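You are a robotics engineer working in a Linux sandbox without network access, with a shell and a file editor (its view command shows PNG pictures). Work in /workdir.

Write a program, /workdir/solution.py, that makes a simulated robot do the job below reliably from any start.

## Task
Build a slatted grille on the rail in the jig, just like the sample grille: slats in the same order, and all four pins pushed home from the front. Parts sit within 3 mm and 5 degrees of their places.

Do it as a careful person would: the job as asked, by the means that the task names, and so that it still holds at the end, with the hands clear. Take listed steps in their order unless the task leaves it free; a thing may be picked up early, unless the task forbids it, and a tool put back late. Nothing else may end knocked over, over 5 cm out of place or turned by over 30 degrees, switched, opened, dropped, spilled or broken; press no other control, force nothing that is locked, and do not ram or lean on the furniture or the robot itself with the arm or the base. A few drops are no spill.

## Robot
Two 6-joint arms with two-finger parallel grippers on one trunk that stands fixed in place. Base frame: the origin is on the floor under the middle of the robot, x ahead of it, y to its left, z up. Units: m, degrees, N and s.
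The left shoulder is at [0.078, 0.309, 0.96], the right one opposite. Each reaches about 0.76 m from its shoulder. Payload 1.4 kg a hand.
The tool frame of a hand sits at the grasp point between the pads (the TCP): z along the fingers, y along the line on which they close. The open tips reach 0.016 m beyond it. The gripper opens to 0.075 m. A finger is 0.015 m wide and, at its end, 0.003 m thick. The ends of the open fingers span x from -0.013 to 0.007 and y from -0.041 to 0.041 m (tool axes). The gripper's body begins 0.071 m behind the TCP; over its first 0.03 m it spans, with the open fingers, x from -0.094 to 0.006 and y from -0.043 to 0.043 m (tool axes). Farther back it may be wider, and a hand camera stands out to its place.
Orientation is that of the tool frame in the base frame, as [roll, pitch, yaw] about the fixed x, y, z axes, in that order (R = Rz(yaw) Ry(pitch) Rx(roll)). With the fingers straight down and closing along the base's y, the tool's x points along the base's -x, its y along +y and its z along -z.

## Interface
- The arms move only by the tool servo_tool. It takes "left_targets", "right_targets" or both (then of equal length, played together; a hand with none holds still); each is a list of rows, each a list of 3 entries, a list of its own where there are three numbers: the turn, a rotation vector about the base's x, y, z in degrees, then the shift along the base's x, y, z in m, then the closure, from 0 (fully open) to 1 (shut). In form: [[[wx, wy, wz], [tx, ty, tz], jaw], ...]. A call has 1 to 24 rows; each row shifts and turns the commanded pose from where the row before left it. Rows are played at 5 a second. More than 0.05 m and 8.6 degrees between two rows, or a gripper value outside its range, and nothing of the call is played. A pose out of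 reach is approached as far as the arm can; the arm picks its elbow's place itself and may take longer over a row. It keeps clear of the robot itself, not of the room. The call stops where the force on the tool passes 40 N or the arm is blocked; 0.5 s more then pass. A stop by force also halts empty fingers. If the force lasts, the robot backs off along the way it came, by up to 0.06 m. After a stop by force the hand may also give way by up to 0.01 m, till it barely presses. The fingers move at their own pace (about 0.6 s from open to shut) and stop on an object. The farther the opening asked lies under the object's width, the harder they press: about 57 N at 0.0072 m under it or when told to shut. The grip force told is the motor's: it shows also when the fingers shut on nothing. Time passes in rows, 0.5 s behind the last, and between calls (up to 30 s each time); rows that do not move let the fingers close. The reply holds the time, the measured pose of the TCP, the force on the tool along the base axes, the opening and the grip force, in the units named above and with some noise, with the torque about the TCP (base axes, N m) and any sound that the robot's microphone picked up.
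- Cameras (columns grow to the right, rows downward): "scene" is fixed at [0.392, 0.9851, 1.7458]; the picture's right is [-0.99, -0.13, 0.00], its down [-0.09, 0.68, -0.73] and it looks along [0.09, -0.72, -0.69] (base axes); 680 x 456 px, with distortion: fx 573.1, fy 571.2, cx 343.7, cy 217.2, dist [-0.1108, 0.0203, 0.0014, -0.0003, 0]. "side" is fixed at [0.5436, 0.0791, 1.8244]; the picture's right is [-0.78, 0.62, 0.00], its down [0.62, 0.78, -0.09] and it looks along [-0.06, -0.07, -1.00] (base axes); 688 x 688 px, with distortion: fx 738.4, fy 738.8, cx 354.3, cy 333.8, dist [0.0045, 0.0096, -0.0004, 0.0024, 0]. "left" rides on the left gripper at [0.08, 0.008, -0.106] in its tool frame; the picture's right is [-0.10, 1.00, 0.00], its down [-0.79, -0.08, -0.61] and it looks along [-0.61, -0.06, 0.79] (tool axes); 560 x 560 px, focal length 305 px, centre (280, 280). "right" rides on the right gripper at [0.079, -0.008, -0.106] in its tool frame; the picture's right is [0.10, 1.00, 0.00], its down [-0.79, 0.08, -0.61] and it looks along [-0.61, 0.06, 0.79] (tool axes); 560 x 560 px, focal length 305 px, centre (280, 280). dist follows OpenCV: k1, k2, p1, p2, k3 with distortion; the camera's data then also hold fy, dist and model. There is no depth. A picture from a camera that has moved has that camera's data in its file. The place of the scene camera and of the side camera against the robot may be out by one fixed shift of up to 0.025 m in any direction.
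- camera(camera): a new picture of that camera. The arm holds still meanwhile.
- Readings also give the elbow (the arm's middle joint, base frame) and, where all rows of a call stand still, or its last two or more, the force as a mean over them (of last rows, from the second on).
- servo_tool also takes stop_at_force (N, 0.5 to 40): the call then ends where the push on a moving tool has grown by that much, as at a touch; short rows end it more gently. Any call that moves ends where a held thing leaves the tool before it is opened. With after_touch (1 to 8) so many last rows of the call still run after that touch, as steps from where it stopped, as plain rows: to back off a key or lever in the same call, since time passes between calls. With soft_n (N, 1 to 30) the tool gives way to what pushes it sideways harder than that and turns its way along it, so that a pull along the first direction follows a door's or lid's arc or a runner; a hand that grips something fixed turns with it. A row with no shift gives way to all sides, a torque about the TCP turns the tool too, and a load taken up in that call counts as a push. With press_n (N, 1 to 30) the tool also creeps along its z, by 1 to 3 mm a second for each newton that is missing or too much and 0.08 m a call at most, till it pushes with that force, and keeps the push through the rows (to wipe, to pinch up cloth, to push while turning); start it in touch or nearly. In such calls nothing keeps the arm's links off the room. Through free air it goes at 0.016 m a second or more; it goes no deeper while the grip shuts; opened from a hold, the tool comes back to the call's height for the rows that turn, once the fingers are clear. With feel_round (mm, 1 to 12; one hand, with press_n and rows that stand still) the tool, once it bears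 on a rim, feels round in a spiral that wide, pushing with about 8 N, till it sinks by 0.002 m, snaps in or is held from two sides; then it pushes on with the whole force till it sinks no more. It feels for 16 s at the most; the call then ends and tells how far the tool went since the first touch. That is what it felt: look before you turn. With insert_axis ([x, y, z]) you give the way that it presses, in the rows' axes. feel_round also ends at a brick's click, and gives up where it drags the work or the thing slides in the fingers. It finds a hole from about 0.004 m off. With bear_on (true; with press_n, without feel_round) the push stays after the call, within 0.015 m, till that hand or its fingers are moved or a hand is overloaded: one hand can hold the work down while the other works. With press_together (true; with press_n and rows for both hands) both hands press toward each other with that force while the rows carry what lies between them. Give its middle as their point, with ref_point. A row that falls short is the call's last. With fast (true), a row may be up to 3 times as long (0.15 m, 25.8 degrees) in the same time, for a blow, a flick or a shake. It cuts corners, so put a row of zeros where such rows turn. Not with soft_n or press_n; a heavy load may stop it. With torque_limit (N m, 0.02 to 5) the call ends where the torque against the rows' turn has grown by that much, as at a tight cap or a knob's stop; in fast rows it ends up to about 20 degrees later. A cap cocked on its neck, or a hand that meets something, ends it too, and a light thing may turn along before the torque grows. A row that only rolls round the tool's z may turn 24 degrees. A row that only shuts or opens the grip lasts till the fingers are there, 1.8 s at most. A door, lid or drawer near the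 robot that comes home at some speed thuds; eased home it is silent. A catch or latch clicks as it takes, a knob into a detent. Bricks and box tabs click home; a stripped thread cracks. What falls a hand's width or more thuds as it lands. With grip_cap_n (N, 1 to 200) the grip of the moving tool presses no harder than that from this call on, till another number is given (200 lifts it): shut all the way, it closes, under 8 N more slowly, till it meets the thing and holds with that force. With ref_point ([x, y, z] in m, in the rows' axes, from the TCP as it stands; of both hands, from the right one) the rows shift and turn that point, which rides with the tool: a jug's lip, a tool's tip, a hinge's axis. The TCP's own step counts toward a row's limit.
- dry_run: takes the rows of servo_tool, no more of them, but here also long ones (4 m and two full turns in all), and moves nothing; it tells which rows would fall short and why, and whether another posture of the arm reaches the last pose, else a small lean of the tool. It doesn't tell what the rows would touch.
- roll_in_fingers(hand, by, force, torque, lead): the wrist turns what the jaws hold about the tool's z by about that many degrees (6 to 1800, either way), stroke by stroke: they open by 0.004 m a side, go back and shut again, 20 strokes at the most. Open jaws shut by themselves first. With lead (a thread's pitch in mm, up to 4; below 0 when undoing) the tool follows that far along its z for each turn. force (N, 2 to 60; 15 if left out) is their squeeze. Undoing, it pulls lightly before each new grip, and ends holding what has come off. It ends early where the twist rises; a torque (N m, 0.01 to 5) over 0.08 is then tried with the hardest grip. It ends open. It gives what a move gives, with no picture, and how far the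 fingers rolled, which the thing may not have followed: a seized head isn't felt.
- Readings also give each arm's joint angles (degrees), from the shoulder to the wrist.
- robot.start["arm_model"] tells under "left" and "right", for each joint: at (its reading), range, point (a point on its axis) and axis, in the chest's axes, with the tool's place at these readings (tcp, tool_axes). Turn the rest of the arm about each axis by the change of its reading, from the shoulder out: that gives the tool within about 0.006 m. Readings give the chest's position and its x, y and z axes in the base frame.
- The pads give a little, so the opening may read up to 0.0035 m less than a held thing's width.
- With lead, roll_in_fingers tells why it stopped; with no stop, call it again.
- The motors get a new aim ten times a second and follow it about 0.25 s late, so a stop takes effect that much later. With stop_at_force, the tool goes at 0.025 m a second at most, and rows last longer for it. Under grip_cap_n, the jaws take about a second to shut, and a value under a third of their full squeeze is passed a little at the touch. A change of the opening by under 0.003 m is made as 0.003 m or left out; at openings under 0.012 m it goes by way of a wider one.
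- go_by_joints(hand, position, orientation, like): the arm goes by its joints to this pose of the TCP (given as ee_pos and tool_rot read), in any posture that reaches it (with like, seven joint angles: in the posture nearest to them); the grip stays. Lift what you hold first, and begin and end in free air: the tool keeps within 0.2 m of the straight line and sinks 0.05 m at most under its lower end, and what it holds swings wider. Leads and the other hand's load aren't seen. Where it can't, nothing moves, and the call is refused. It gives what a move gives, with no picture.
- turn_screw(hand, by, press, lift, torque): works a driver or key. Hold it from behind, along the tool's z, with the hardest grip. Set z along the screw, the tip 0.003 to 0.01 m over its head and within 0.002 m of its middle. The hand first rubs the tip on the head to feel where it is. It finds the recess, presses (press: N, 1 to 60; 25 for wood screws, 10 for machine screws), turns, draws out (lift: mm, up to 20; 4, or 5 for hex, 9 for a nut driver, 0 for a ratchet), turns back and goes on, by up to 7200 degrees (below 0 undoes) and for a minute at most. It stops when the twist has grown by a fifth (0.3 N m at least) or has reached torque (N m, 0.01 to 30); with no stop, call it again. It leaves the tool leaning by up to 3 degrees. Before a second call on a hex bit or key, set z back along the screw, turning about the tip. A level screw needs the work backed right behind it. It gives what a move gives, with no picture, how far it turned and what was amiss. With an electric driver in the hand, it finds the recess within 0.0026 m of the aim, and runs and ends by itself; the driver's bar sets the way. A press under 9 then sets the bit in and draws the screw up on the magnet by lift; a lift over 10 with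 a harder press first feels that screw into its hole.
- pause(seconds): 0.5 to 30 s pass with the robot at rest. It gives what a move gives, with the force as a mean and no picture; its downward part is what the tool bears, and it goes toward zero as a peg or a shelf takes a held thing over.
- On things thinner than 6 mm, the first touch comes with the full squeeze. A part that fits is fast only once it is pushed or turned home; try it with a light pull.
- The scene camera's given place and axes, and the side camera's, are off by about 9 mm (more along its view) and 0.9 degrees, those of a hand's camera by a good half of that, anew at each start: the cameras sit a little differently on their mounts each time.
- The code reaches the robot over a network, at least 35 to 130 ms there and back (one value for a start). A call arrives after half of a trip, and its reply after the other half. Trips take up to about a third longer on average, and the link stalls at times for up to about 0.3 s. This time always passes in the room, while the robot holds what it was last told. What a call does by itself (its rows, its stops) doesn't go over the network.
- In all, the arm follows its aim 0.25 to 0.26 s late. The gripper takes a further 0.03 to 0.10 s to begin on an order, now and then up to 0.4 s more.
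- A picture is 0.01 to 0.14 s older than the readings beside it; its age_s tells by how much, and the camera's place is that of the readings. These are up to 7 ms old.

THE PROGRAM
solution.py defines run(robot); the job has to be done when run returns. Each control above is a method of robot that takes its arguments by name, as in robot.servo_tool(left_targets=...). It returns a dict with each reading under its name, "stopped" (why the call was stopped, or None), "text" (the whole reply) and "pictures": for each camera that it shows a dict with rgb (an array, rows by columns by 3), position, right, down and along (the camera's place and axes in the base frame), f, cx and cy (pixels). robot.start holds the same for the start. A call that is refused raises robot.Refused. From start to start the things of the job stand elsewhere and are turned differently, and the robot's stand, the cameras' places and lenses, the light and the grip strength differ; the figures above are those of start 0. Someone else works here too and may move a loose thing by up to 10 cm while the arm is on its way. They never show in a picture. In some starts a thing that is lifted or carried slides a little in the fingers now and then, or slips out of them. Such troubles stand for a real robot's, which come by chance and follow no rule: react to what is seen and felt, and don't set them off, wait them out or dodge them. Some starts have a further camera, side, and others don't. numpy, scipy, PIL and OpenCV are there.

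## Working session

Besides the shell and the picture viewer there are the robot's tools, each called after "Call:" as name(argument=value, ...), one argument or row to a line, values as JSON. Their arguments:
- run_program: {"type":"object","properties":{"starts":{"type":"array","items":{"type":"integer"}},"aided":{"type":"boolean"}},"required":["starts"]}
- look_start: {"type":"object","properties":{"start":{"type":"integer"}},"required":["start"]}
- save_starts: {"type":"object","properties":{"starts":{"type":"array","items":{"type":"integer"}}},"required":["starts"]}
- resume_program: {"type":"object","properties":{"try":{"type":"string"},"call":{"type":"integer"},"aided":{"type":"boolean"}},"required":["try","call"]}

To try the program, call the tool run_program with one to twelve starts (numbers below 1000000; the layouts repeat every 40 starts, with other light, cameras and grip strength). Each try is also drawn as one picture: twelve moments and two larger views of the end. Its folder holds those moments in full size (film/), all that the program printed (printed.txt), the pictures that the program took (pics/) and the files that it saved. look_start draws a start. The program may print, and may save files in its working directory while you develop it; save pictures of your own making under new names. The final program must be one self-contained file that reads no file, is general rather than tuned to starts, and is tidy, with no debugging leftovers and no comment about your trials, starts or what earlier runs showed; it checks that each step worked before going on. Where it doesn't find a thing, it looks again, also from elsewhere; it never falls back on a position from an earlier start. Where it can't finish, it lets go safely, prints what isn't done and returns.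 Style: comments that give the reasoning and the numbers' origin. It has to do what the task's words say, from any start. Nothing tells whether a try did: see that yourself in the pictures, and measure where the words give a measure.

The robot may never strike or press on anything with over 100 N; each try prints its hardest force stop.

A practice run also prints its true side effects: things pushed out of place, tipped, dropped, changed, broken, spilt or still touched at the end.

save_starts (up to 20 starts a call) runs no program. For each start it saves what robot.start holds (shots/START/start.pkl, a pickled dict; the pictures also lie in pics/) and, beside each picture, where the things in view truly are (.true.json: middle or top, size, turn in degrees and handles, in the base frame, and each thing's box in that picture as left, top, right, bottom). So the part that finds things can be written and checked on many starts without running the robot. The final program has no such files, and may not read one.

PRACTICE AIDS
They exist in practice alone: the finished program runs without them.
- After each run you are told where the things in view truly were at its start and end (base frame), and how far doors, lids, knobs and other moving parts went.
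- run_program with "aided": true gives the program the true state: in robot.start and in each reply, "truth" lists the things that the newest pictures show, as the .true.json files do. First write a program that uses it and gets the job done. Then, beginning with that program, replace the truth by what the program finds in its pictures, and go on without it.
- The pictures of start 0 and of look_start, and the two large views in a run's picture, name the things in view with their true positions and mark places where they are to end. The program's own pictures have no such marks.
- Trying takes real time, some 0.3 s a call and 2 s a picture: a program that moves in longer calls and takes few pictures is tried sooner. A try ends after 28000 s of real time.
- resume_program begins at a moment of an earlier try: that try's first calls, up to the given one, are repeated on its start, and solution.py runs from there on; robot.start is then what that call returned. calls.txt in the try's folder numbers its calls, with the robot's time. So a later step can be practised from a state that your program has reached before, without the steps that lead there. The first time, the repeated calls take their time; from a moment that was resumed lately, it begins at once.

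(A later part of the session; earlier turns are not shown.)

```bash
cd /workdir; ls; wc -l src/* dev/*.py exp/*
```

```text
dev
exp
pics
runs
shots
solution.py
src
start0
   11 src/00_head.py
   73 src/10_geom.py
   76 src/20_shape.py
   18 src/25_parts.py
  193 src/40_vision.py
   26 dev/ba0.py
   54 dev/ba1.py
   59 dev/ba2.py
   59 dev/ba3.py
    8 dev/ctl.py
   41 dev/dims.py
   55 dev/fit1.py
   10 dev/g1.py
   27 dev/g2.py
   48 dev/kin.py
   18 dev/kinerr.py
   28 dev/kinfit.py
   10 dev/lay.py
   16 dev/lib.py
   17 dev/mont.py
    7 dev/ov.py
   10 dev/rect.py
   18 dev/summ.py
   79 exp/base.py
   21 exp/e2.py
   21 exp/e3.py
 1003 total
```

```bash
cd /workdir; cat src/*.py
```

```text
"""Builds the slatted grille on the rail in the jig."""
import itertools

import cv2
import numpy as np
from scipy.spatial import ConvexHull

MM = 0.001
DEG = np.pi / 180
HANDS = ("left", "right")
X, Y, Z = np.eye(3)


# ----------------------------------------------------------------------------
# Poses: 4 x 4 matrices. A twist is (shift, rotation vector) in the pose's own axes.
# ----------------------------------------------------------------------------

def norm(v):
    return float(np.sqrt(np.dot(v, v)))


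def unit(v):
    v = np.asarray(v, float)
    return v / np.maximum(np.linalg.norm(v, axis=-1, keepdims=True), 1e-12)


def skew(v):
    return np.array([[0, -v[2], v[1]], [v[2], 0, -v[0]], [-v[1], v[0], 0]])


def rot(vector):
    return cv2.Rodrigues(np.array(vector, float))[0]


def rotvec(matrix):
    sine = np.array([matrix[2, 1] - matrix[1, 2], matrix[0, 2] - matrix[2, 0],
                     matrix[1, 0] - matrix[0, 1]]) / 2
    if np.trace(matrix) > 2.999:  # OpenCV rounds very small turns to zero
        return sine
    return cv2.Rodrigues(np.ascontiguousarray(matrix))[0].ravel()


def pose(position=(0, 0, 0), rotation=None):
    T = np.eye(4)
    T[:3, 3] = position
    if rotation is not None:
        T[:3, :3] = rotation
    return T


def inv(T):
    return pose(-T[:3, 3] @ T[:3, :3], T[:3, :3].T)


def at(T, points):
    """Points given in the frame T, in the frame that T is given in."""
    return np.asarray(points, float) @ T[:3, :3].T + T[:3, 3]


def nudged(T, twist):
    return T @ pose(twist[:3], rot(twist[3:]))


def twist_between(A, B):
    D = inv(A) @ B
    return np.r_[D[:3, 3], rotvec(D[:3, :3])]


def adjoint(T):
    """Takes a twist in the axes of T to the frame that T is given in."""
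    A = np.zeros((6, 6))
    A[:3, :3] = A[3:, 3:] = T[:3, :3]
    A[:3, 3:] = skew(T[:3, 3]) @ T[:3, :3]
    return A


def shifted(T, shift):
    return pose(shift) @ T


def turned(T, vector, about=None):
    """T turned by a rotation vector (outer axes) about a point, by default its own origin."""
    about = T[:3, 3] if about is None else np.asarray(about, float)
    return pose(about, rot(vector)) @ pose(-about) @ T


# ----------------------------------------------------------------------------
# Shapes: convex solids, which hide and collide, and the edges that a camera sees
# ----------------------------------------------------------------------------

ANY, BEECH, PINE, WHITE, WALNUT, BLUE, HOLE, ROBOT = range(8)


class Shape:
    """Built in millimetres, kept in metres."""

    STEP = 1.5 * MM  # edge samples: about 3 px apart at a hand camera's working distance

    def __init__(self):
        self.solids = []  # (corners, face planes, material)
        self.lines = []   # (start, end, two face normals, rounding, material, inner material)

    def hull(self, corners, material):
        corners = np.array(list(corners), float) * MM
        planes = np.unique(ConvexHull(corners).equations.round(7), axis=0)
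        self.solids.append((corners, planes, material))
        return self

    def line(self, a, b, n1, n2, material, rounding=0.0, inner=-1):
        self.lines.append(np.r_[np.multiply(a, MM), np.multiply(b, MM), n1, n2, rounding * MM,
                                material, inner])

    def prism(self, outline, z, material, rounding):
        """An anticlockwise outline in x and y, drawn out along z."""
        low, high = (np.c_[outline, np.full(len(outline), h)] for h in z)
        side = unit(np.cross(np.roll(low, -1, 0) - low, Z))
        for i in range(len(low)):
            j = (i + 1) % len(low)
            self.line(low[i], low[j], side[i], -Z, material, rounding)
            self.line(high[i], high[j], side[i], Z, material, rounding)
            self.line(low[i], high[i], side[i], side[i - 1], material, rounding * (len(low) == 4))
        return self.hull(np.r_[low, high], material)

    def box(self, x, y, z, material, rounding=0.0):
        (x0, x1), (y0, y1), z = (sorted(v) if np.ndim(v) else (-v, v) for v in (x, y, z))
        return self.prism([(x0, y0), (x1, y0), (x1, y1), (x0, y1)], z, material, rounding)

    def rod(self, radius, z, material, rounding=0.0):
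        return self.prism(ring(radius, 16), z, material, rounding)

    def patch(self, centre, u, v, outline, material, inner):
        """A hole or screw head in the face whose normal is u x v."""
        points = np.asarray(centre, float) + np.asarray(outline) @ np.array([u, v])
        face = np.cross(u, v)
        for a, b in zip(points, np.roll(points, -1, 0)):
            self.line(a, b, face, unit(np.cross(face, b - a)), material, 0, inner)
        return self

    def done(self):
        self.lines = np.array(self.lines).reshape(-1, 15)
        length = np.linalg.norm(self.lines[:, 3:6] - self.lines[:, :3], axis=1)
        count = np.maximum(1, (length / self.STEP).astype(int))
        self.line_of = np.repeat(np.arange(len(count)), count)
        self.rank = np.arange(count.sum()) - np.repeat(np.cumsum(count) - count, count)
        self.part = (self.rank + 0.5) / count[self.line_of]
        self.rank -= count[self.line_of] // 2
        ends = self.lines[self.line_of]
        self.points = ends[:, :3] + self.part[:, None] * (ends[:, 3:6] - ends[:, :3])
        self.corners = np.vstack([solid[0] for solid in self.solids])
        return self


def ring(radius, sides):
    """A polygon whose sides' middles lie on the circle."""
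    angle = np.arange(sides) * 2 * np.pi / sides
    return radius / np.cos(np.pi / sides) * np.c_[np.cos(angle), np.sin(angle)]


def oblong(u, v):
    return np.array([(-u, -v), (u, -v), (u, v), (-u, v)])


def finger_shape(side):
    """A finger in the tool frame of the shut hand: a wedge with its flat back to the camera.
    The outline of that back, (y, z) below, was triangulated from open and shut pictures."""
    outline = [(1.3, 8.9), (6.1, -19.3), (22.9, -59.1), (23.1, -67.2)]
    far = [-3.5, -32, -88, -96]
    shape = Shape()
    for (y0, z0), (y1, z1), x0, x1 in zip(outline, outline[1:], far, far[1:]):
        shape.hull([(x, side * w, z) for y, z, back in ((y0, z0, x0), (y1, z1, x1))
                    for x in (8, back) for w in (0, y)], ROBOT)
        if z1 > -60:
            shape.line((8, side * y0, z0), (8, side * y1, z1), X, side * Y, ROBOT)
    return shape.hull(itertools.product((8, -96), (-side * 38, side * 24), (-66, -78)), ROBOT).done()


FINGERS = {side: finger_shape(side) for side in (1, -1)}
PALM = Shape().hull(itertools.product((8, -96), (-44, 44), (-72, -96)), ROBOT).done()


# ----------------------------------------------------------------------------
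# Pictures: where a shape's edges should be, and where the picture has them
# ----------------------------------------------------------------------------

def ramp(value, zero, one):
    return np.clip((value - zero) / (one - zero), 0, 1)


class Picture:
    """A hand camera's picture (a plain pinhole), with how well each pixel suits each material."""

    def __init__(self, data):
        self.f = data["f"]
        self.centre = np.array([data["cx"], data["cy"]]) - 0.5  # pixel centres at whole numbers
        raw = np.asarray(data["rgb"], np.float32)
        self.size = np.array(raw.shape[1::-1])
        self.rgb = cv2.GaussianBlur(raw, (0, 0), 0.6)
        self.soft = cv2.GaussianBlur(raw, (0, 0), 1.0)
        self.suits = self.classify(self.soft)

    @staticmethod
    def classify(rgb):
        """Ratios of the channels hardly change with the light. In the plane of log(R/G) and
        log(G/B), beech and walnut lie at about 35 degrees and the fixtures' pine at 65."""
        r, g, b = np.moveaxis(np.log(rgb + 4), -1, 0)
        hue = np.degrees(np.arctan2(g - b, r - g))
        chroma = np.hypot(g - b, r - g)
        light = rgb.max(-1)
        wood = np.maximum(ramp(chroma, 0.2, 0.36), ramp(light, 225, 250) * ramp(chroma, 0.03, 0.12))
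        red = wood * ramp(hue, 0, 15) * ramp(hue, 56, 46)
        suits = np.ones((8,) + hue.shape, np.float32)
        suits[BEECH] = np.maximum(red, wood * ramp(light, 245, 254)) * ramp(light, 25, 60)
        suits[PINE] = wood * ramp(hue, 44, 54) * ramp(hue, 100, 85)
        suits[WHITE] = ramp(chroma, 0.3, 0.17) * ramp(light, 55, 100)
        suits[WALNUT] = wood * ramp(hue, 0, 15) * ramp(hue, 60, 50) * ramp(light, 200, 130)
        suits[BLUE] = ramp(b - r, 0.0, 0.25)
        suits[ROBOT] = ramp(chroma, 0.45, 0.25)
        return suits

    def project(self, points):
        return points[..., :2] / np.maximum(points[..., 2:], 1e-4) * self.f + self.centre

    def rays(self, pixels):
        return np.c_[(pixels - self.centre) / self.f, np.ones(len(pixels))]

    def holds(self, pixels, margin=0):
        return np.all((pixels >= margin) & (pixels <= self.size - 1 - margin), axis=-1)

    def suit(self, material, pixels):
        u, v = np.moveaxis(np.clip(np.rint(pixels), 0, self.size - 1).astype(int), -1, 0)
        return self.suits[material, v, u]


def cast(picture, scene, pixels):
    """Depth, material, face normal and number of the nearest shape behind each pixel.
    The scene is a list of (shape, pose in the camera's frame)."""
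    rays = picture.rays(pixels)
    depth = np.full(len(rays), np.inf)
    material, owner = np.zeros(len(rays), int), np.full(len(rays), -1)
    normal = np.zeros((len(rays), 3))
    u, v = pixels.T

    def within(points, among):
        if points[:, 2].max() < 0.01:
            return among[:0]
        if points[:, 2].min() < 0.01:
            return among
        seen = picture.project(points)
        (u0, v0), (u1, v1) = seen.min(0), seen.max(0)
        return among[(u[among] >= u0) & (u[among] <= u1) & (v[among] >= v0) & (v[among] <= v1)]

    for number, (shape, T) in enumerate(scene):
        near = within(at(T, shape.corners), np.arange(len(rays)))
        for corners, planes, stuff in shape.solids if len(near) else ():
            i = within(at(T, corners), near)
            if not len(i):
                continue
            faces = planes[:, :3] @ T[:3, :3].T
            slope = rays[i] @ faces.T
            reach = (faces @ T[:3, 3] - planes[:, 3]) / np.where(slope == 0, 1e-12, slope)
            enter = np.where(slope < 0, reach, -np.inf)
            face, first = enter.argmax(1), enter.max(1)
            hit = (first < np.where(slope >= 0, reach, np.inf).min(1)) & (first > 0) & (first < depth[i])
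            i = i[hit]
            depth[i], material[i], normal[i], owner[i] = first[hit], stuff, faces[face[hit]], number
    return depth, material, normal, owner


class Edges:
    """Samples along those edges of a scene that the camera should see."""

    SPACING = 4.0  # px between samples, about the width of the strip that each one averages
    PEAKS = 4      # colour steps kept for each sample

    def __init__(self, picture, scene, wanted):
        self.picture = picture
        parts = [self.sample(number, *scene[number]) for number in wanted]
        (self.owner, self.index, self.line, self.local, place, self.pixel, self.across, lines,
         inward) = map(np.concatenate, zip(*parts))
        own, inner = lines[:, 13].astype(int), lines[:, 14].astype(int)
        offsets = (0, -1.5, 1.5, -4, 4)
        depth, stuff, normal, _ = (a.reshape((5, -1) + a.shape[1:]) for a in cast(
            picture, scene, np.vstack([self.pixel + k * self.across for k in offsets])))
        open_view = depth[0] > place[:, 2] - 2 * MM
        beside_robot = ((stuff == ROBOT) & (depth < place[:, 2])).any(0) & (own != ROBOT)
        self.sides = stuff[1:3].T.copy()
        patch = inner >= 0
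        self.sides[patch] = np.where(inward[:, None], np.c_[own, inner], np.c_[inner, own])[patch]
        self.crease = self.sides[:, 0] == self.sides[:, 1]
        flush = self.crease & (np.sum(normal[1] * normal[2], 1) > 0.8)
        self.keep(open_view & ~flush & ~beside_robot & (self.sides == own[:, None]).any(1))

    def keep(self, mask):
        for name, value in vars(self).items():
            if isinstance(value, np.ndarray):
                setattr(self, name, value[mask])

    def sample(self, number, shape, T):
        picture, eye = self.picture, inv(T)[:3, 3]
        place = at(T, shape.points)
        i = np.flatnonzero((place[:, 2] > 0.03) & picture.holds(picture.project(place), 3))
        lines = shape.lines[shape.line_of[i]]
        way = unit(lines[:, 3:6] - lines[:, :3])
        along = picture.project(place[i] + way @ T[:3, :3].T * shape.STEP) - picture.project(place[i])
        stride = np.clip(np.rint(self.SPACING / (np.linalg.norm(along, axis=1) + 1e-6)), 1, 999)
        sight = unit(eye - shape.points[i])
        face1, face2 = np.sum(sight * lines[:, 6:9], 1), np.sum(sight * lines[:, 9:12], 1)
        facing = np.where(lines[:, 14] >= 0, face1 > 0.3, np.maximum(face1, face2) > 0)
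        use = facing & (shape.rank[i] % stride == 0)
        i, lines, way, along, sight, face1, face2 = (
            a[use] for a in (i, lines, way, along, sight, face1, face2))
        # A rounded edge shows a little inside the sharp corner: as an outline where the line
        # of sight grazes the rounding, as a crease at the rounding's middle.
        corner = lines[:, 6:9] + lines[:, 9:12]
        graze = unit(np.cross(sight, way))
        graze *= np.sign(np.sum(graze * corner, 1))[:, None]
        outline = (np.minimum(face1, face2) < 0)[:, None]
        local = shape.points[i] + lines[:, 12:13] * (np.where(outline, graze, unit(corner)) - corner)
        place = at(T, local)
        pixel = picture.project(place)
        across = unit(along[:, ::-1] * (1, -1))
        inward = np.sum((picture.project(at(T, local + MM * lines[:, 9:12])) - pixel) * across, 1) > 0
        return (np.full(len(i), number), i, number * 1000 + shape.line_of[i], local, place, pixel,
                across, lines, inward)

    def search(self, reach):
        """Finds the colour steps within reach (px) across each sample. Sets their distances
        from the sample and how much each looks like the edge that is looked for (0 to 1)."""
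        picture = self.picture
        reach = np.broadcast_to(reach, len(self.pixel))
        half = int(np.ceil(reach.max(initial=1))) + 3
        steps = np.arange(-half, half + 0.1, 0.5)
        spots = self.pixel[:, None] + steps[:, None] * self.across[:, None]
        if not len(spots):
            self.found = self.merit = np.zeros((0, self.PEAKS))
            return self
        along = (self.across[:, ::-1] * (1, -1))[:, None]
        strip = np.mean([cv2.remap(picture.rgb, (spots + k * along).astype(np.float32), None,
                                   cv2.INTER_LINEAR, borderMode=cv2.BORDER_REPLICATE)
                         for k in (-1.2, 0, 1.2)], 0)
        change = np.linalg.norm(np.roll(strip, -2, 1) - np.roll(strip, 2, 1), axis=2)
        before, after = np.roll(change, 1, 1), np.roll(change, -1, 1)
        contrast = change / (np.linalg.norm(strip, axis=2) + 40)
        suit = (0.2 + 0.8 * picture.suit(self.sides[:, :1], np.roll(spots, 4, 1))) \
            * (0.2 + 0.8 * picture.suit(self.sides[:, 1:], np.roll(spots, -4, 1)))
        peak = (change > before) & (change >= after) & (np.abs(steps) <= reach[:, None])
        merit = peak * picture.holds(spots, 2) * suit * np.sqrt(ramp(contrast, 0.035, 0.3))
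        best = np.argsort(-merit, 1)[:, :self.PEAKS]
        middle = steps + 0.25 * (after - before) / np.maximum(2 * change - before - after, 1e-6)
        self.found, self.merit = (np.take_along_axis(a, best, 1) for a in (middle, merit))
        return self

    def moved(self, scene):
        """How far each sample has moved across its edge with the scene's present poses (px),
        and the derivative of that by a twist of the camera."""
        place = np.empty_like(self.local)
        for number in np.unique(self.owner):
            mine = self.owner == number
            place[mine] = at(scene[number][1], self.local[mine])
        offset = np.sum((self.picture.project(place) - self.pixel) * self.across, 1)
        depth = np.maximum(place[:, 2:], 0.01)
        pull = np.c_[self.across, -np.sum(self.across * place[:, :2] / depth, 1)] * self.picture.f / depth
        return offset, -np.c_[pull, np.cross(place, pull)]

    def match(self, offset, spread):
        """Each sample's distance to its likeliest colour step, and the trust in that pairing."""
        gap = self.found - offset[:, None]
        odds = self.merit * np.exp(-0.5 * (gap / np.reshape(spread, (-1, 1))) ** 2)
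        best = odds.argmax(1)[:, None]
        gap, top = (np.take_along_axis(a, best, 1)[:, 0] for a in (gap, odds))
        return gap, top / (odds.sum(1) + 0.15)
```

```bash
cd /workdir; cat dev/dims.py dev/lib.py dev/fit1.py dev/kin.py dev/kinfit.py dev/summ.py dev/mont.py
```

```text
# parametric models for the offline measurement (mm)
D0=dict(rail_l=100,rail_t=9,rail_h=32,mort_y=87,mort_w=8,mort_t=5,hole_y=87,hole_z=12,hole_r=3.1,rb=.3,rp=.5,rs=.7,
 jb_x=40,jb_y=125,jb_z=40,post_x=13,post_y0=100.5,post_y1=122.5,post_z=137,cl_x0=9.3,cl_x1=27,cl_y=70,cl_z=58,js_x=28,js_y=112,js_r=3.5,
 rk_x=112,rk_y=60,rk_z=12,rk_w=3.6,rks_x=106,rks_y=54,rks_r=3.5,pb_x=18,pb_y=90,pb_z=16,pbs_x=12,pbs_y=84,
 pin_r=6.5,pin_h=8,pin_rr=1,sh_r=3,st_l=89.5,st_w=13,st_t=9,tn_y0=-7.5,tn_y1=7.5,tn_t=4.5,tn_l=111.5,gr_y=5,gr_t=3.5,sh_z=101.5,sh_y=0,sth_r=3.3,
 sl_l=81,sl_t=3,sl_wide=10,sl_nar=6.5,sb_x=40,sb_y=110,sb_z=40,sm_z=80,br_z=80)
def models(S,D):
    g=type('D',(),D); X,Y,Z=S.X,S.Y,S.Z; Sh=S.Shape; B,P=S.BEECH,S.PINE
    def rail(s,z0,up):
        zf=g.br_z if up>0 else z0; s.box(g.rail_t,g.rail_l,(z0,zf if up>0 else z0+g.rail_h),B,g.rb)
        for k in(1,-1):
            s.patch((0,k*g.mort_y,zf),X,up*Y,S.oblong(g.mort_t,g.mort_w),B,S.HOLE)
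            for f in(1,-1): s.patch((f*g.rail_t,k*g.hole_y,zf-up*g.hole_z),f*Y,Z,S.ring(g.hole_r,10),B,S.HOLE)
        return s
    M={}
    s=rail(Sh(),g.jb_z,1).box(g.jb_x,g.jb_y,(0,g.jb_z),P,g.rp)
    for k in(1,-1):
        s.box(g.post_x,(k*g.post_y0,k*g.post_y1),(g.jb_z,g.post_z),P,g.rp).box((k*g.cl_x0,k*g.cl_x1),g.cl_y,(g.jb_z,g.cl_z),P,g.rp)
        for f in(1,-1): s.patch((f*g.js_x,k*g.js_y,g.jb_z),X,Y,S.ring(g.js_r,8),P,S.BLUE)
    M['jig']=s.done()
    s=Sh().box(g.rk_x,g.rk_y,(0,8),P,g.rp); e=[-g.rk_x]+[x+d for x in range(-95,96,38) for d in(-g.rk_w,g.rk_w)]+[g.rk_x]
    for a,b in zip(e[::2],e[1::2]): s.box((a,b),g.rk_y,(8,g.rk_z),P,g.rp)
    for k in(1,-1): s.patch((-k*g.rks_x,k*g.rks_y,g.rk_z),X,Y,S.ring(g.rks_r,8),P,S.BLUE)
    M['rack']=s.done()
    s=Sh().box(g.pb_x,g.pb_y,(0,g.pb_z),P,g.rp)
    for k in(1,-1): s.patch((-k*g.pbs_x,k*g.pbs_y,g.pb_z),X,Y,S.ring(g.rks_r,8),P,S.BLUE)
    M['block']=s.done()
    M['pin']=Sh().rod(g.pin_r,(13-g.pin_h,13),S.WALNUT,g.pin_rr).rod(g.sh_r,(-13,13-g.pin_h),S.WALNUT).done()
    s=Sh().box(g.st_t,(-g.st_w,g.gr_y),g.st_l,B,g.rb)
    for k in(1,-1):
        s.box((k*g.gr_t,k*g.st_t),(g.gr_y,g.st_w),g.st_l,B,g.rb).box(g.tn_t,(g.tn_y0,g.tn_y1),(k*g.st_l,k*g.tn_l),P,g.rp)
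        for f in(1,-1): s.patch((f*g.tn_t,g.sh_y,k*g.sh_z),f*Y,Z,S.ring(g.sth_r,10),P,S.HOLE)
    M['stile']=s.done()
    for n,m,h in(('beech',B,g.sl_wide),('white',S.WHITE,g.sl_nar),('walnut',S.WALNUT,g.sl_nar)): M[n]=Sh().box(g.sl_t,g.sl_l,h,m,g.rs).done()
    s=Sh().box(g.sb_x,g.sb_y,(0,g.sb_z),P,g.rp); z=g.sm_z; z2=z+2*g.st_l
    s.box(g.rail_t,g.rail_l,(g.sb_z,z),B,g.rb).box(g.rail_t,g.rail_l,(z2,z2+g.rail_h),B,g.rb)
    for k in(1,-1): s.box(g.rail_t,(k*(g.rail_l-2*g.st_w),k*g.rail_l),(z,z2),B,g.rb)
    s.hull([(a*3,b*80,c) for a in(1,-1) for b in(1,-1) for c in(z,z2)],S.ANY)
    M['sample']=s.done()
    M['rail']=rail(Sh(),-g.rail_h/2,-1).done()
    return M
import glob,types,numpy as np,cv2,pickle
np.set_printoptions(precision=4,suppress=True,linewidth=170)
def source(): return ''.join(open(f).read() for f in sorted(glob.glob('/workdir/src/*.py')))
open('/tmp/sol_dev.py','w').write(source())
S=types.ModuleType('S'); exec(compile(source(),'/tmp/sol_dev.py','exec'),S.__dict__)
def overlay(rgb,E,offset=None,gap=None,trust=None,sc=2,flip=True):
    im=cv2.resize(np.ascontiguousarray(rgb[:,:,::-1]),None,fx=sc,fy=sc,interpolation=cv2.INTER_CUBIC)
    p=E.pixel+(0 if offset is None else offset[:,None]*E.across)
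    for i,u in enumerate(p):
        c=(0,255,255) if trust is None else ((0,255,0) if trust[i]>.4 else (255,0,255))
        cv2.circle(im,tuple((((u+.5)*sc-.5)*16).round().astype(int)),12,c,-1,cv2.LINE_AA,4)
    return np.ascontiguousarray(im[::-1,::-1]) if flip else im
def tile(ims,cols,out='/workdir/dev/a.png'):
    ims=list(ims)
    while len(ims)%cols: ims.append(np.zeros_like(ims[0]))
    cv2.imwrite(out,np.vstack([np.hstack(ims[i:i+cols]) for i in range(0,len(ims),cols)]))
from lib import *
import dims,time,sys
from scipy.spatial.transform import Rotation as Rot
M=dims.models(S,dims.D0)
def world(o,truth):
    P=lambda x,y,z=0,yaw=0:S.pose(o+[x,y,z],S.rot([0,0,np.radians(yaw)]))
    W=[('jig',P(.19,0)),('rack',P(.095,.27)),('rack',P(.095,-.27)),('block',P(.265,.27)),('sample',P(.385,.19,0,-12))]
    W+=[('pin',P(.265,.2025+.045*i,.017)) for i in range(4)]
    for t in truth:
        n=t['name'];c=np.array(t['centre'])
        if 'slat' in n: W.append((n.split()[0],S.pose([c[0],c[1],.748+(.01 if 'beech' in n else .0065)])))
        if 'stile' in n: W.append(('stile',S.pose(c,S.rot([0,0,np.radians(t['yaw'])])@np.array([S.Z,S.X,S.Y]).T)))
        if 'rail' in n: W.append(('rail',S.pose(c,S.rot([0,0,np.radians(t['yaw']+90)]))))
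    return W
def campose(c):
    R=Rot.from_matrix(np.array([c['right'],c['down'],c['along']]).T).as_matrix(); return S.pose(c['position'],R)
def toolpose(r,h): return S.pose(r[h+'_ee_pos'],Rot.from_euler('xyz',r[h+'_tool_rot'],degrees=True).as_matrix())
def grip(l):
    h=l['cam'];T=S.inv(campose(l['pic']))@toolpose(l['read'],h);w=l['read'][h+'_gripper_width']
    return [(S.PALM,T)]+[(S.FINGERS[k],T@S.pose([d,k*(w/2+e),d])) for k in(1,-1) for d,e in((.002,.003),(.002,-.003))]
def scene(W,C,l,M=M): return [(M[n],S.inv(C)@T) for n,T in W]+grip(l)
def coarse(pic,W,C,l):
    g=np.mgrid[0:560:5,0:560:5].reshape(2,-1).T.astype(float)
    sc=scene(W,C,l)
    d,m,n,o=S.cast(pic,sc[:len(W)],g); blocked=(S.cast(pic,sc[len(W):],g)[3]>=0).reshape(112,112)
    m=m.reshape(112,112);tot=0
    for k in(S.BEECH,S.PINE):
        obs=(pic.suits[k][::5,::5].T-.4)*~blocked
        tot=tot+cv2.matchTemplate(np.pad(obs,12).astype('f'),(m==k).astype('f'),cv2.TM_CCORR)
    s=(np.array(np.unravel_index(tot.argmax(),tot.shape))-12)*5
    c=g[(m.ravel()>0)&~blocked.ravel()].mean(0)
    a,b=S.unit(pic.rays(np.array([c,c+s])))
    return S.nudged(C,np.r_[0,0,0,np.cross(b,a)])
def refine(pic,W,C,l,plan,M=M,skip=()):
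    C0=C
    for reach,spreads in plan:
        sc=scene(W,C,l,M);E=S.Edges(pic,sc,[i for i in range(len(W)) if W[i][0] not in skip]).search(reach)
        for sp in spreads:
            off,J=E.moved(scene(W,C,l,M));gap,tr=E.match(off,sp);w=tr/sp**2/5
            Pi=np.diag(1/np.r_[[.015]*3,[.06]*3]**2)
            dx=np.linalg.solve(J.T@(J*w[:,None])+Pi,J.T@(w*gap)-Pi@S.twist_between(C0,C));C=S.nudged(C,dx)
    off,J=E.moved(scene(W,C,l,M));gap,tr=E.match(off,1.)
    return C,E,off,gap,tr
if __name__=='__main__':
  out={};ims=[]
  for s in(2,17,25):
    L=pickle.load(open(f'/workdir/runs/005_start{s}/log.pkl','rb'));o=(L['o']*200).round()/200;W=world(o,L['start']['truth']);V=[]
    for i,l in enumerate(L['log'][:50]):
        t=time.time();pic=S.Picture(l['pic']);C0=campose(l['pic']);C=coarse(pic,W,C0,l)
        C,E,off,gap,tr=refine(pic,W,C,l,[(25,[14,12,10,8]),(16,[8,6,5,4]),(8,[4,3,2,2]),(4,[1.5,1.2,1,1])],skip=('sample',))
        d=S.twist_between(C0,C);print(f'{i}:{(tr>.4).mean():.2f}',end=' ')
        V.append(C)
        if s==2 and i in(8,14,33,36): ims.append(overlay(l['pic']['rgb'],*refine(pic,W,C,l,[(4,[])])[1:],sc=1.7))
    print(time.time()-t);out[s]=(W,V)
  pickle.dump(out,open('fit1.pkl','wb'));tile(ims,2)
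import numpy as np, pickle
from scipy.spatial.transform import Rotation as Rot
def rv(v): return Rot.from_rotvec(v).as_matrix()
class Kin:
    def __init__(s, start, hand):
        m=start['arm_model'][hand]; idx=[0,1,3,4,5,6]
        c=np.array(start['chest position'])
        s.at=np.radians(m['at'])[idx]; s.rng=np.radians(m['range'])[idx]
        s.pt=np.array(m['point'])[idx]+c; s.ax=np.array(m['axis'])[idx]
        s.ax/=np.linalg.norm(s.ax,axis=1)[:,None]
        s.tcp=np.array(m['tcp'])+c; s.R=Rot.from_matrix(np.array(m['tool_axes']).T).as_matrix()
    def fk(s,q,full=False):
        R=np.eye(3);t=np.zeros(3);P=[];A=[]
        for i in range(6):
            P.append(R@s.pt[i]+t);A.append(R@s.ax[i])
            Ri=rv(s.ax[i]*(q[i]-s.at[i]))
            t=t+R@(s.pt[i]-Ri@s.pt[i]);R=R@Ri
        p=R@s.tcp+t
        if full: return p,R@s.R,np.array(P),np.array(A)
        return p,R@s.R
    def jac(s,q):
        p,R,P,A=s.fk(q,True)
        return p,R,np.vstack([np.cross(A,p-P).T,A.T])
    def ik(s,p,R,q0=None,it=60):
        q=(s.at if q0 is None else q0).copy()
        for k in range(it):
            pp,RR,J=s.jac(q)
            e=np.r_[p-pp,0.2*Rot.from_matrix(R@RR.T).as_rotvec()]
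            if np.linalg.norm(e)<1e-5:break
            J[3:]*=0.2
            d=np.linalg.solve(J.T@J+1e-4*np.eye(6),J.T@e)
            d*=min(1,0.4/np.abs(d).max())
            q=np.clip(q+d,s.rng[:,0],s.rng[:,1])
        return q,np.linalg.norm(e),np.degrees(np.min(np.minimum(q-s.rng[:,0],s.rng[:,1]-q)))
DOWN=np.diag([-1.,1,-1])
def ori(pitch=0,yaw=0,roll=0):
    "pitch: lean of fingers forward from straight down; yaw about vertical; roll about tool z"
    return rv([0,0,np.radians(yaw)])@rv([0,-np.radians(pitch),0])@DOWN@rv([0,0,np.radians(roll)])
def load(s): return pickle.load(open(f'/workdir/shots/{s}/start.pkl','rb'))
if __name__=='__main__':
    d=load(2); np.set_printoptions(precision=3,suppress=True,linewidth=150)
    K=Kin(d,'left')
    print(K.R, Rot.from_euler('xyz',d['left_tool_rot'],degrees=True).as_matrix())
    print(K.pt,K.ax,K.tcp)
    for p in ([.445,.057,.78],[.445,.057,.9],[.445,0,1.0],[.595,0,.78],[.595,0,.9],[.595,-0.08,1.0],[.52,.26,.77],[.67,.3,.77],[.255,.24,.76]):
        for pit in (-45,-20,0,20,45,60,90):
            q,e,m=K.ik(np.array(p),ori(pit))
            print(p,pit,np.degrees(q).round(0),round(e,4),round(m))
from fit1 import *
from kin import Kin
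data=pickle.load(open('kinerr.pkl','rb'))
def torque(K,q):
    p,R,P,A=K.fk(q,True);m=[(1,1.2,(P[1]+P[2])/2),(2,1.,(P[2]+P[3])/2),(3,.45,(P[3]+P[4])/2),(4,.4,P[5]),(5,.7,p+R@[-.04,0,-.09])]
    return np.array([sum(A[j]@np.cross(c-P[j],[0,0,-9.81*ms]) for k,ms,c in m if k>=j) for j in range(6)])
for key,(K,rows) in data.items():
    Q=[K.ik(T[:3,3],T[:3,:3],q)[0] for i,q,T,C0,C in rows];tau=[torque(K,q) for q in Q]
    dirs=[np.sign(np.round(q-Q[max(0,i-1)],2)) for i,q in enumerate(Q)]
    print(key)
    for name,use in(('off+cam+grav',(1,1,1,0,0,0,0,0)),('+back',(1,1,1,0,0,1,0,0)),('+base',(1,1,1,1,0,0,0,0)),('+base+back',(1,1,1,1,0,1,1,0)),('sin+back',(1,1,1,0,1,1,1,1)),('all',(1,1,1,1,1,1,1,1))):
        sd=(np.array([[.03]*6,[.003]*3+[.008]*3,[.01]*6,[.005]*3+[.02]*3,[.02]*6,[.003]*6,[.003]*6,[.02]*6])*np.array(use)[:,None])
        def res(z):
            x=z.reshape(-1,6)*sd;r=[]
            for (i,_,T,C0,C),q,t,d in zip(rows,Q,tau,dirs):
                c=q-np.radians([0,0,90,0,90,0])
                Tm=S.nudged(np.eye(4),x[3]);Tm=S.pose(K.pt[0])@Tm@S.pose(-K.pt[0])@S.pose(*K.fk(q+x[0]+x[2]*t+x[4]*np.sin(c)+x[7]*(np.cos(c)-1)+x[5]*d+x[6]*np.tanh(t/.05)))
                Cm=S.nudged(Tm@S.inv(T)@C0,x[1]);F=S.pose([0,0,.25])
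                r.append(S.twist_between(C@F,Cm@F)/([.0003]*3+[.0015]*3))
            return np.ravel(r)
        z=np.zeros(sd.size);r=res(z);J=np.array([(res(z+.01*e)-r)/.01 if s else r*0 for e,s in zip(np.eye(sd.size),sd.ravel())]).T;w=np.ones(len(r))
        for it in range(15):
            z-=np.linalg.solve(J.T@(J*w[:,None])+np.eye(len(z)),J.T@(w*r)+z);r=res(z);w=np.repeat(1/(1+(r.reshape(-1,6)**2).mean(1)/4),6)
        r=r.reshape(-1,6)*([.3]*3+[.086]*3)
        print('  ',name.ljust(14),(1.48*np.median(np.abs(r),0)).round(2),np.abs(r).max(0).round(1))
        if name=='all' and key[0]!=17:
            x=z.reshape(-1,6)*sd
            for n,v in zip('off cam grav base sin back gsign cos'.split(),x): print('       ',n,(v*([1e3]*3+[57.3]*3 if n in('cam','base') else 57.3)).round(2))
import json,glob,pickle,sys
def truth(s):
    th={}
    for f in glob.glob(f'/workdir/shots/{s}/pics/*.true.json'):
        for t in json.load(open(f))['things']:
            th[(t['name'],tuple(t.get('centre',t.get('top',[]))))]=t
    return list(th.values())
if __name__=='__main__':
  for s in range(40):
    th=truth(s)
    d=pickle.load(open(f'/workdir/shots/{s}/start.pkl','rb'))
    print('==',s,'chest',d['chest position'], d['chest axes'][0], 'L',d['left_ee_pos'],'R',d['right_ee_pos'])
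    g={}
    for t in th: g.setdefault(t['name'],[]).append(t)
    if s>=int(sys.argv[1]): continue
    for n,l in g.items():
        l.sort(key=lambda t:t['centre'])
        print('  ',n,len(l),l[0]['size'],l[0]['foot_top_z'],[(t['centre'][0],t['centre'][1],int(t['yaw'])) for t in l])
import cv2,sys,numpy as np
# usage: mont.py out cols scale files...   (hand pictures are turned upright)
out,cols,sc=sys.argv[1],int(sys.argv[2]),float(sys.argv[3])
ims=[]
for f in sys.argv[4:]:
    crop=None
    if ':' in f: f,c=f.split(':'); crop=[int(x) for x in c.split(',')]
    im=cv2.imread(f)
    if 'left' in f or 'right' in f: im=im[::-1,::-1]
    if crop: im=im[crop[1]:crop[3],crop[0]:crop[2]]
    im=cv2.resize(im,None,fx=sc,fy=sc,interpolation=cv2.INTER_CUBIC if sc>1 else cv2.INTER_AREA)
    cv2.putText(im,f.split('/')[-1][:-4],(4,14),0,0.5,(0,255,0),1)
    ims.append(im)
h=max(i.shape[0] for i in ims);w=max(i.shape[1] for i in ims)
ims=[np.pad(i,((0,h-i.shape[0]),(0,w-i.shape[1]),(0,0))) for i in ims]
while len(ims)%cols: ims.append(np.zeros_like(ims[0]))
cv2.imwrite(out,np.vstack([np.hstack(ims[i:i+cols]) for i in range(0,len(ims),cols)]))
```

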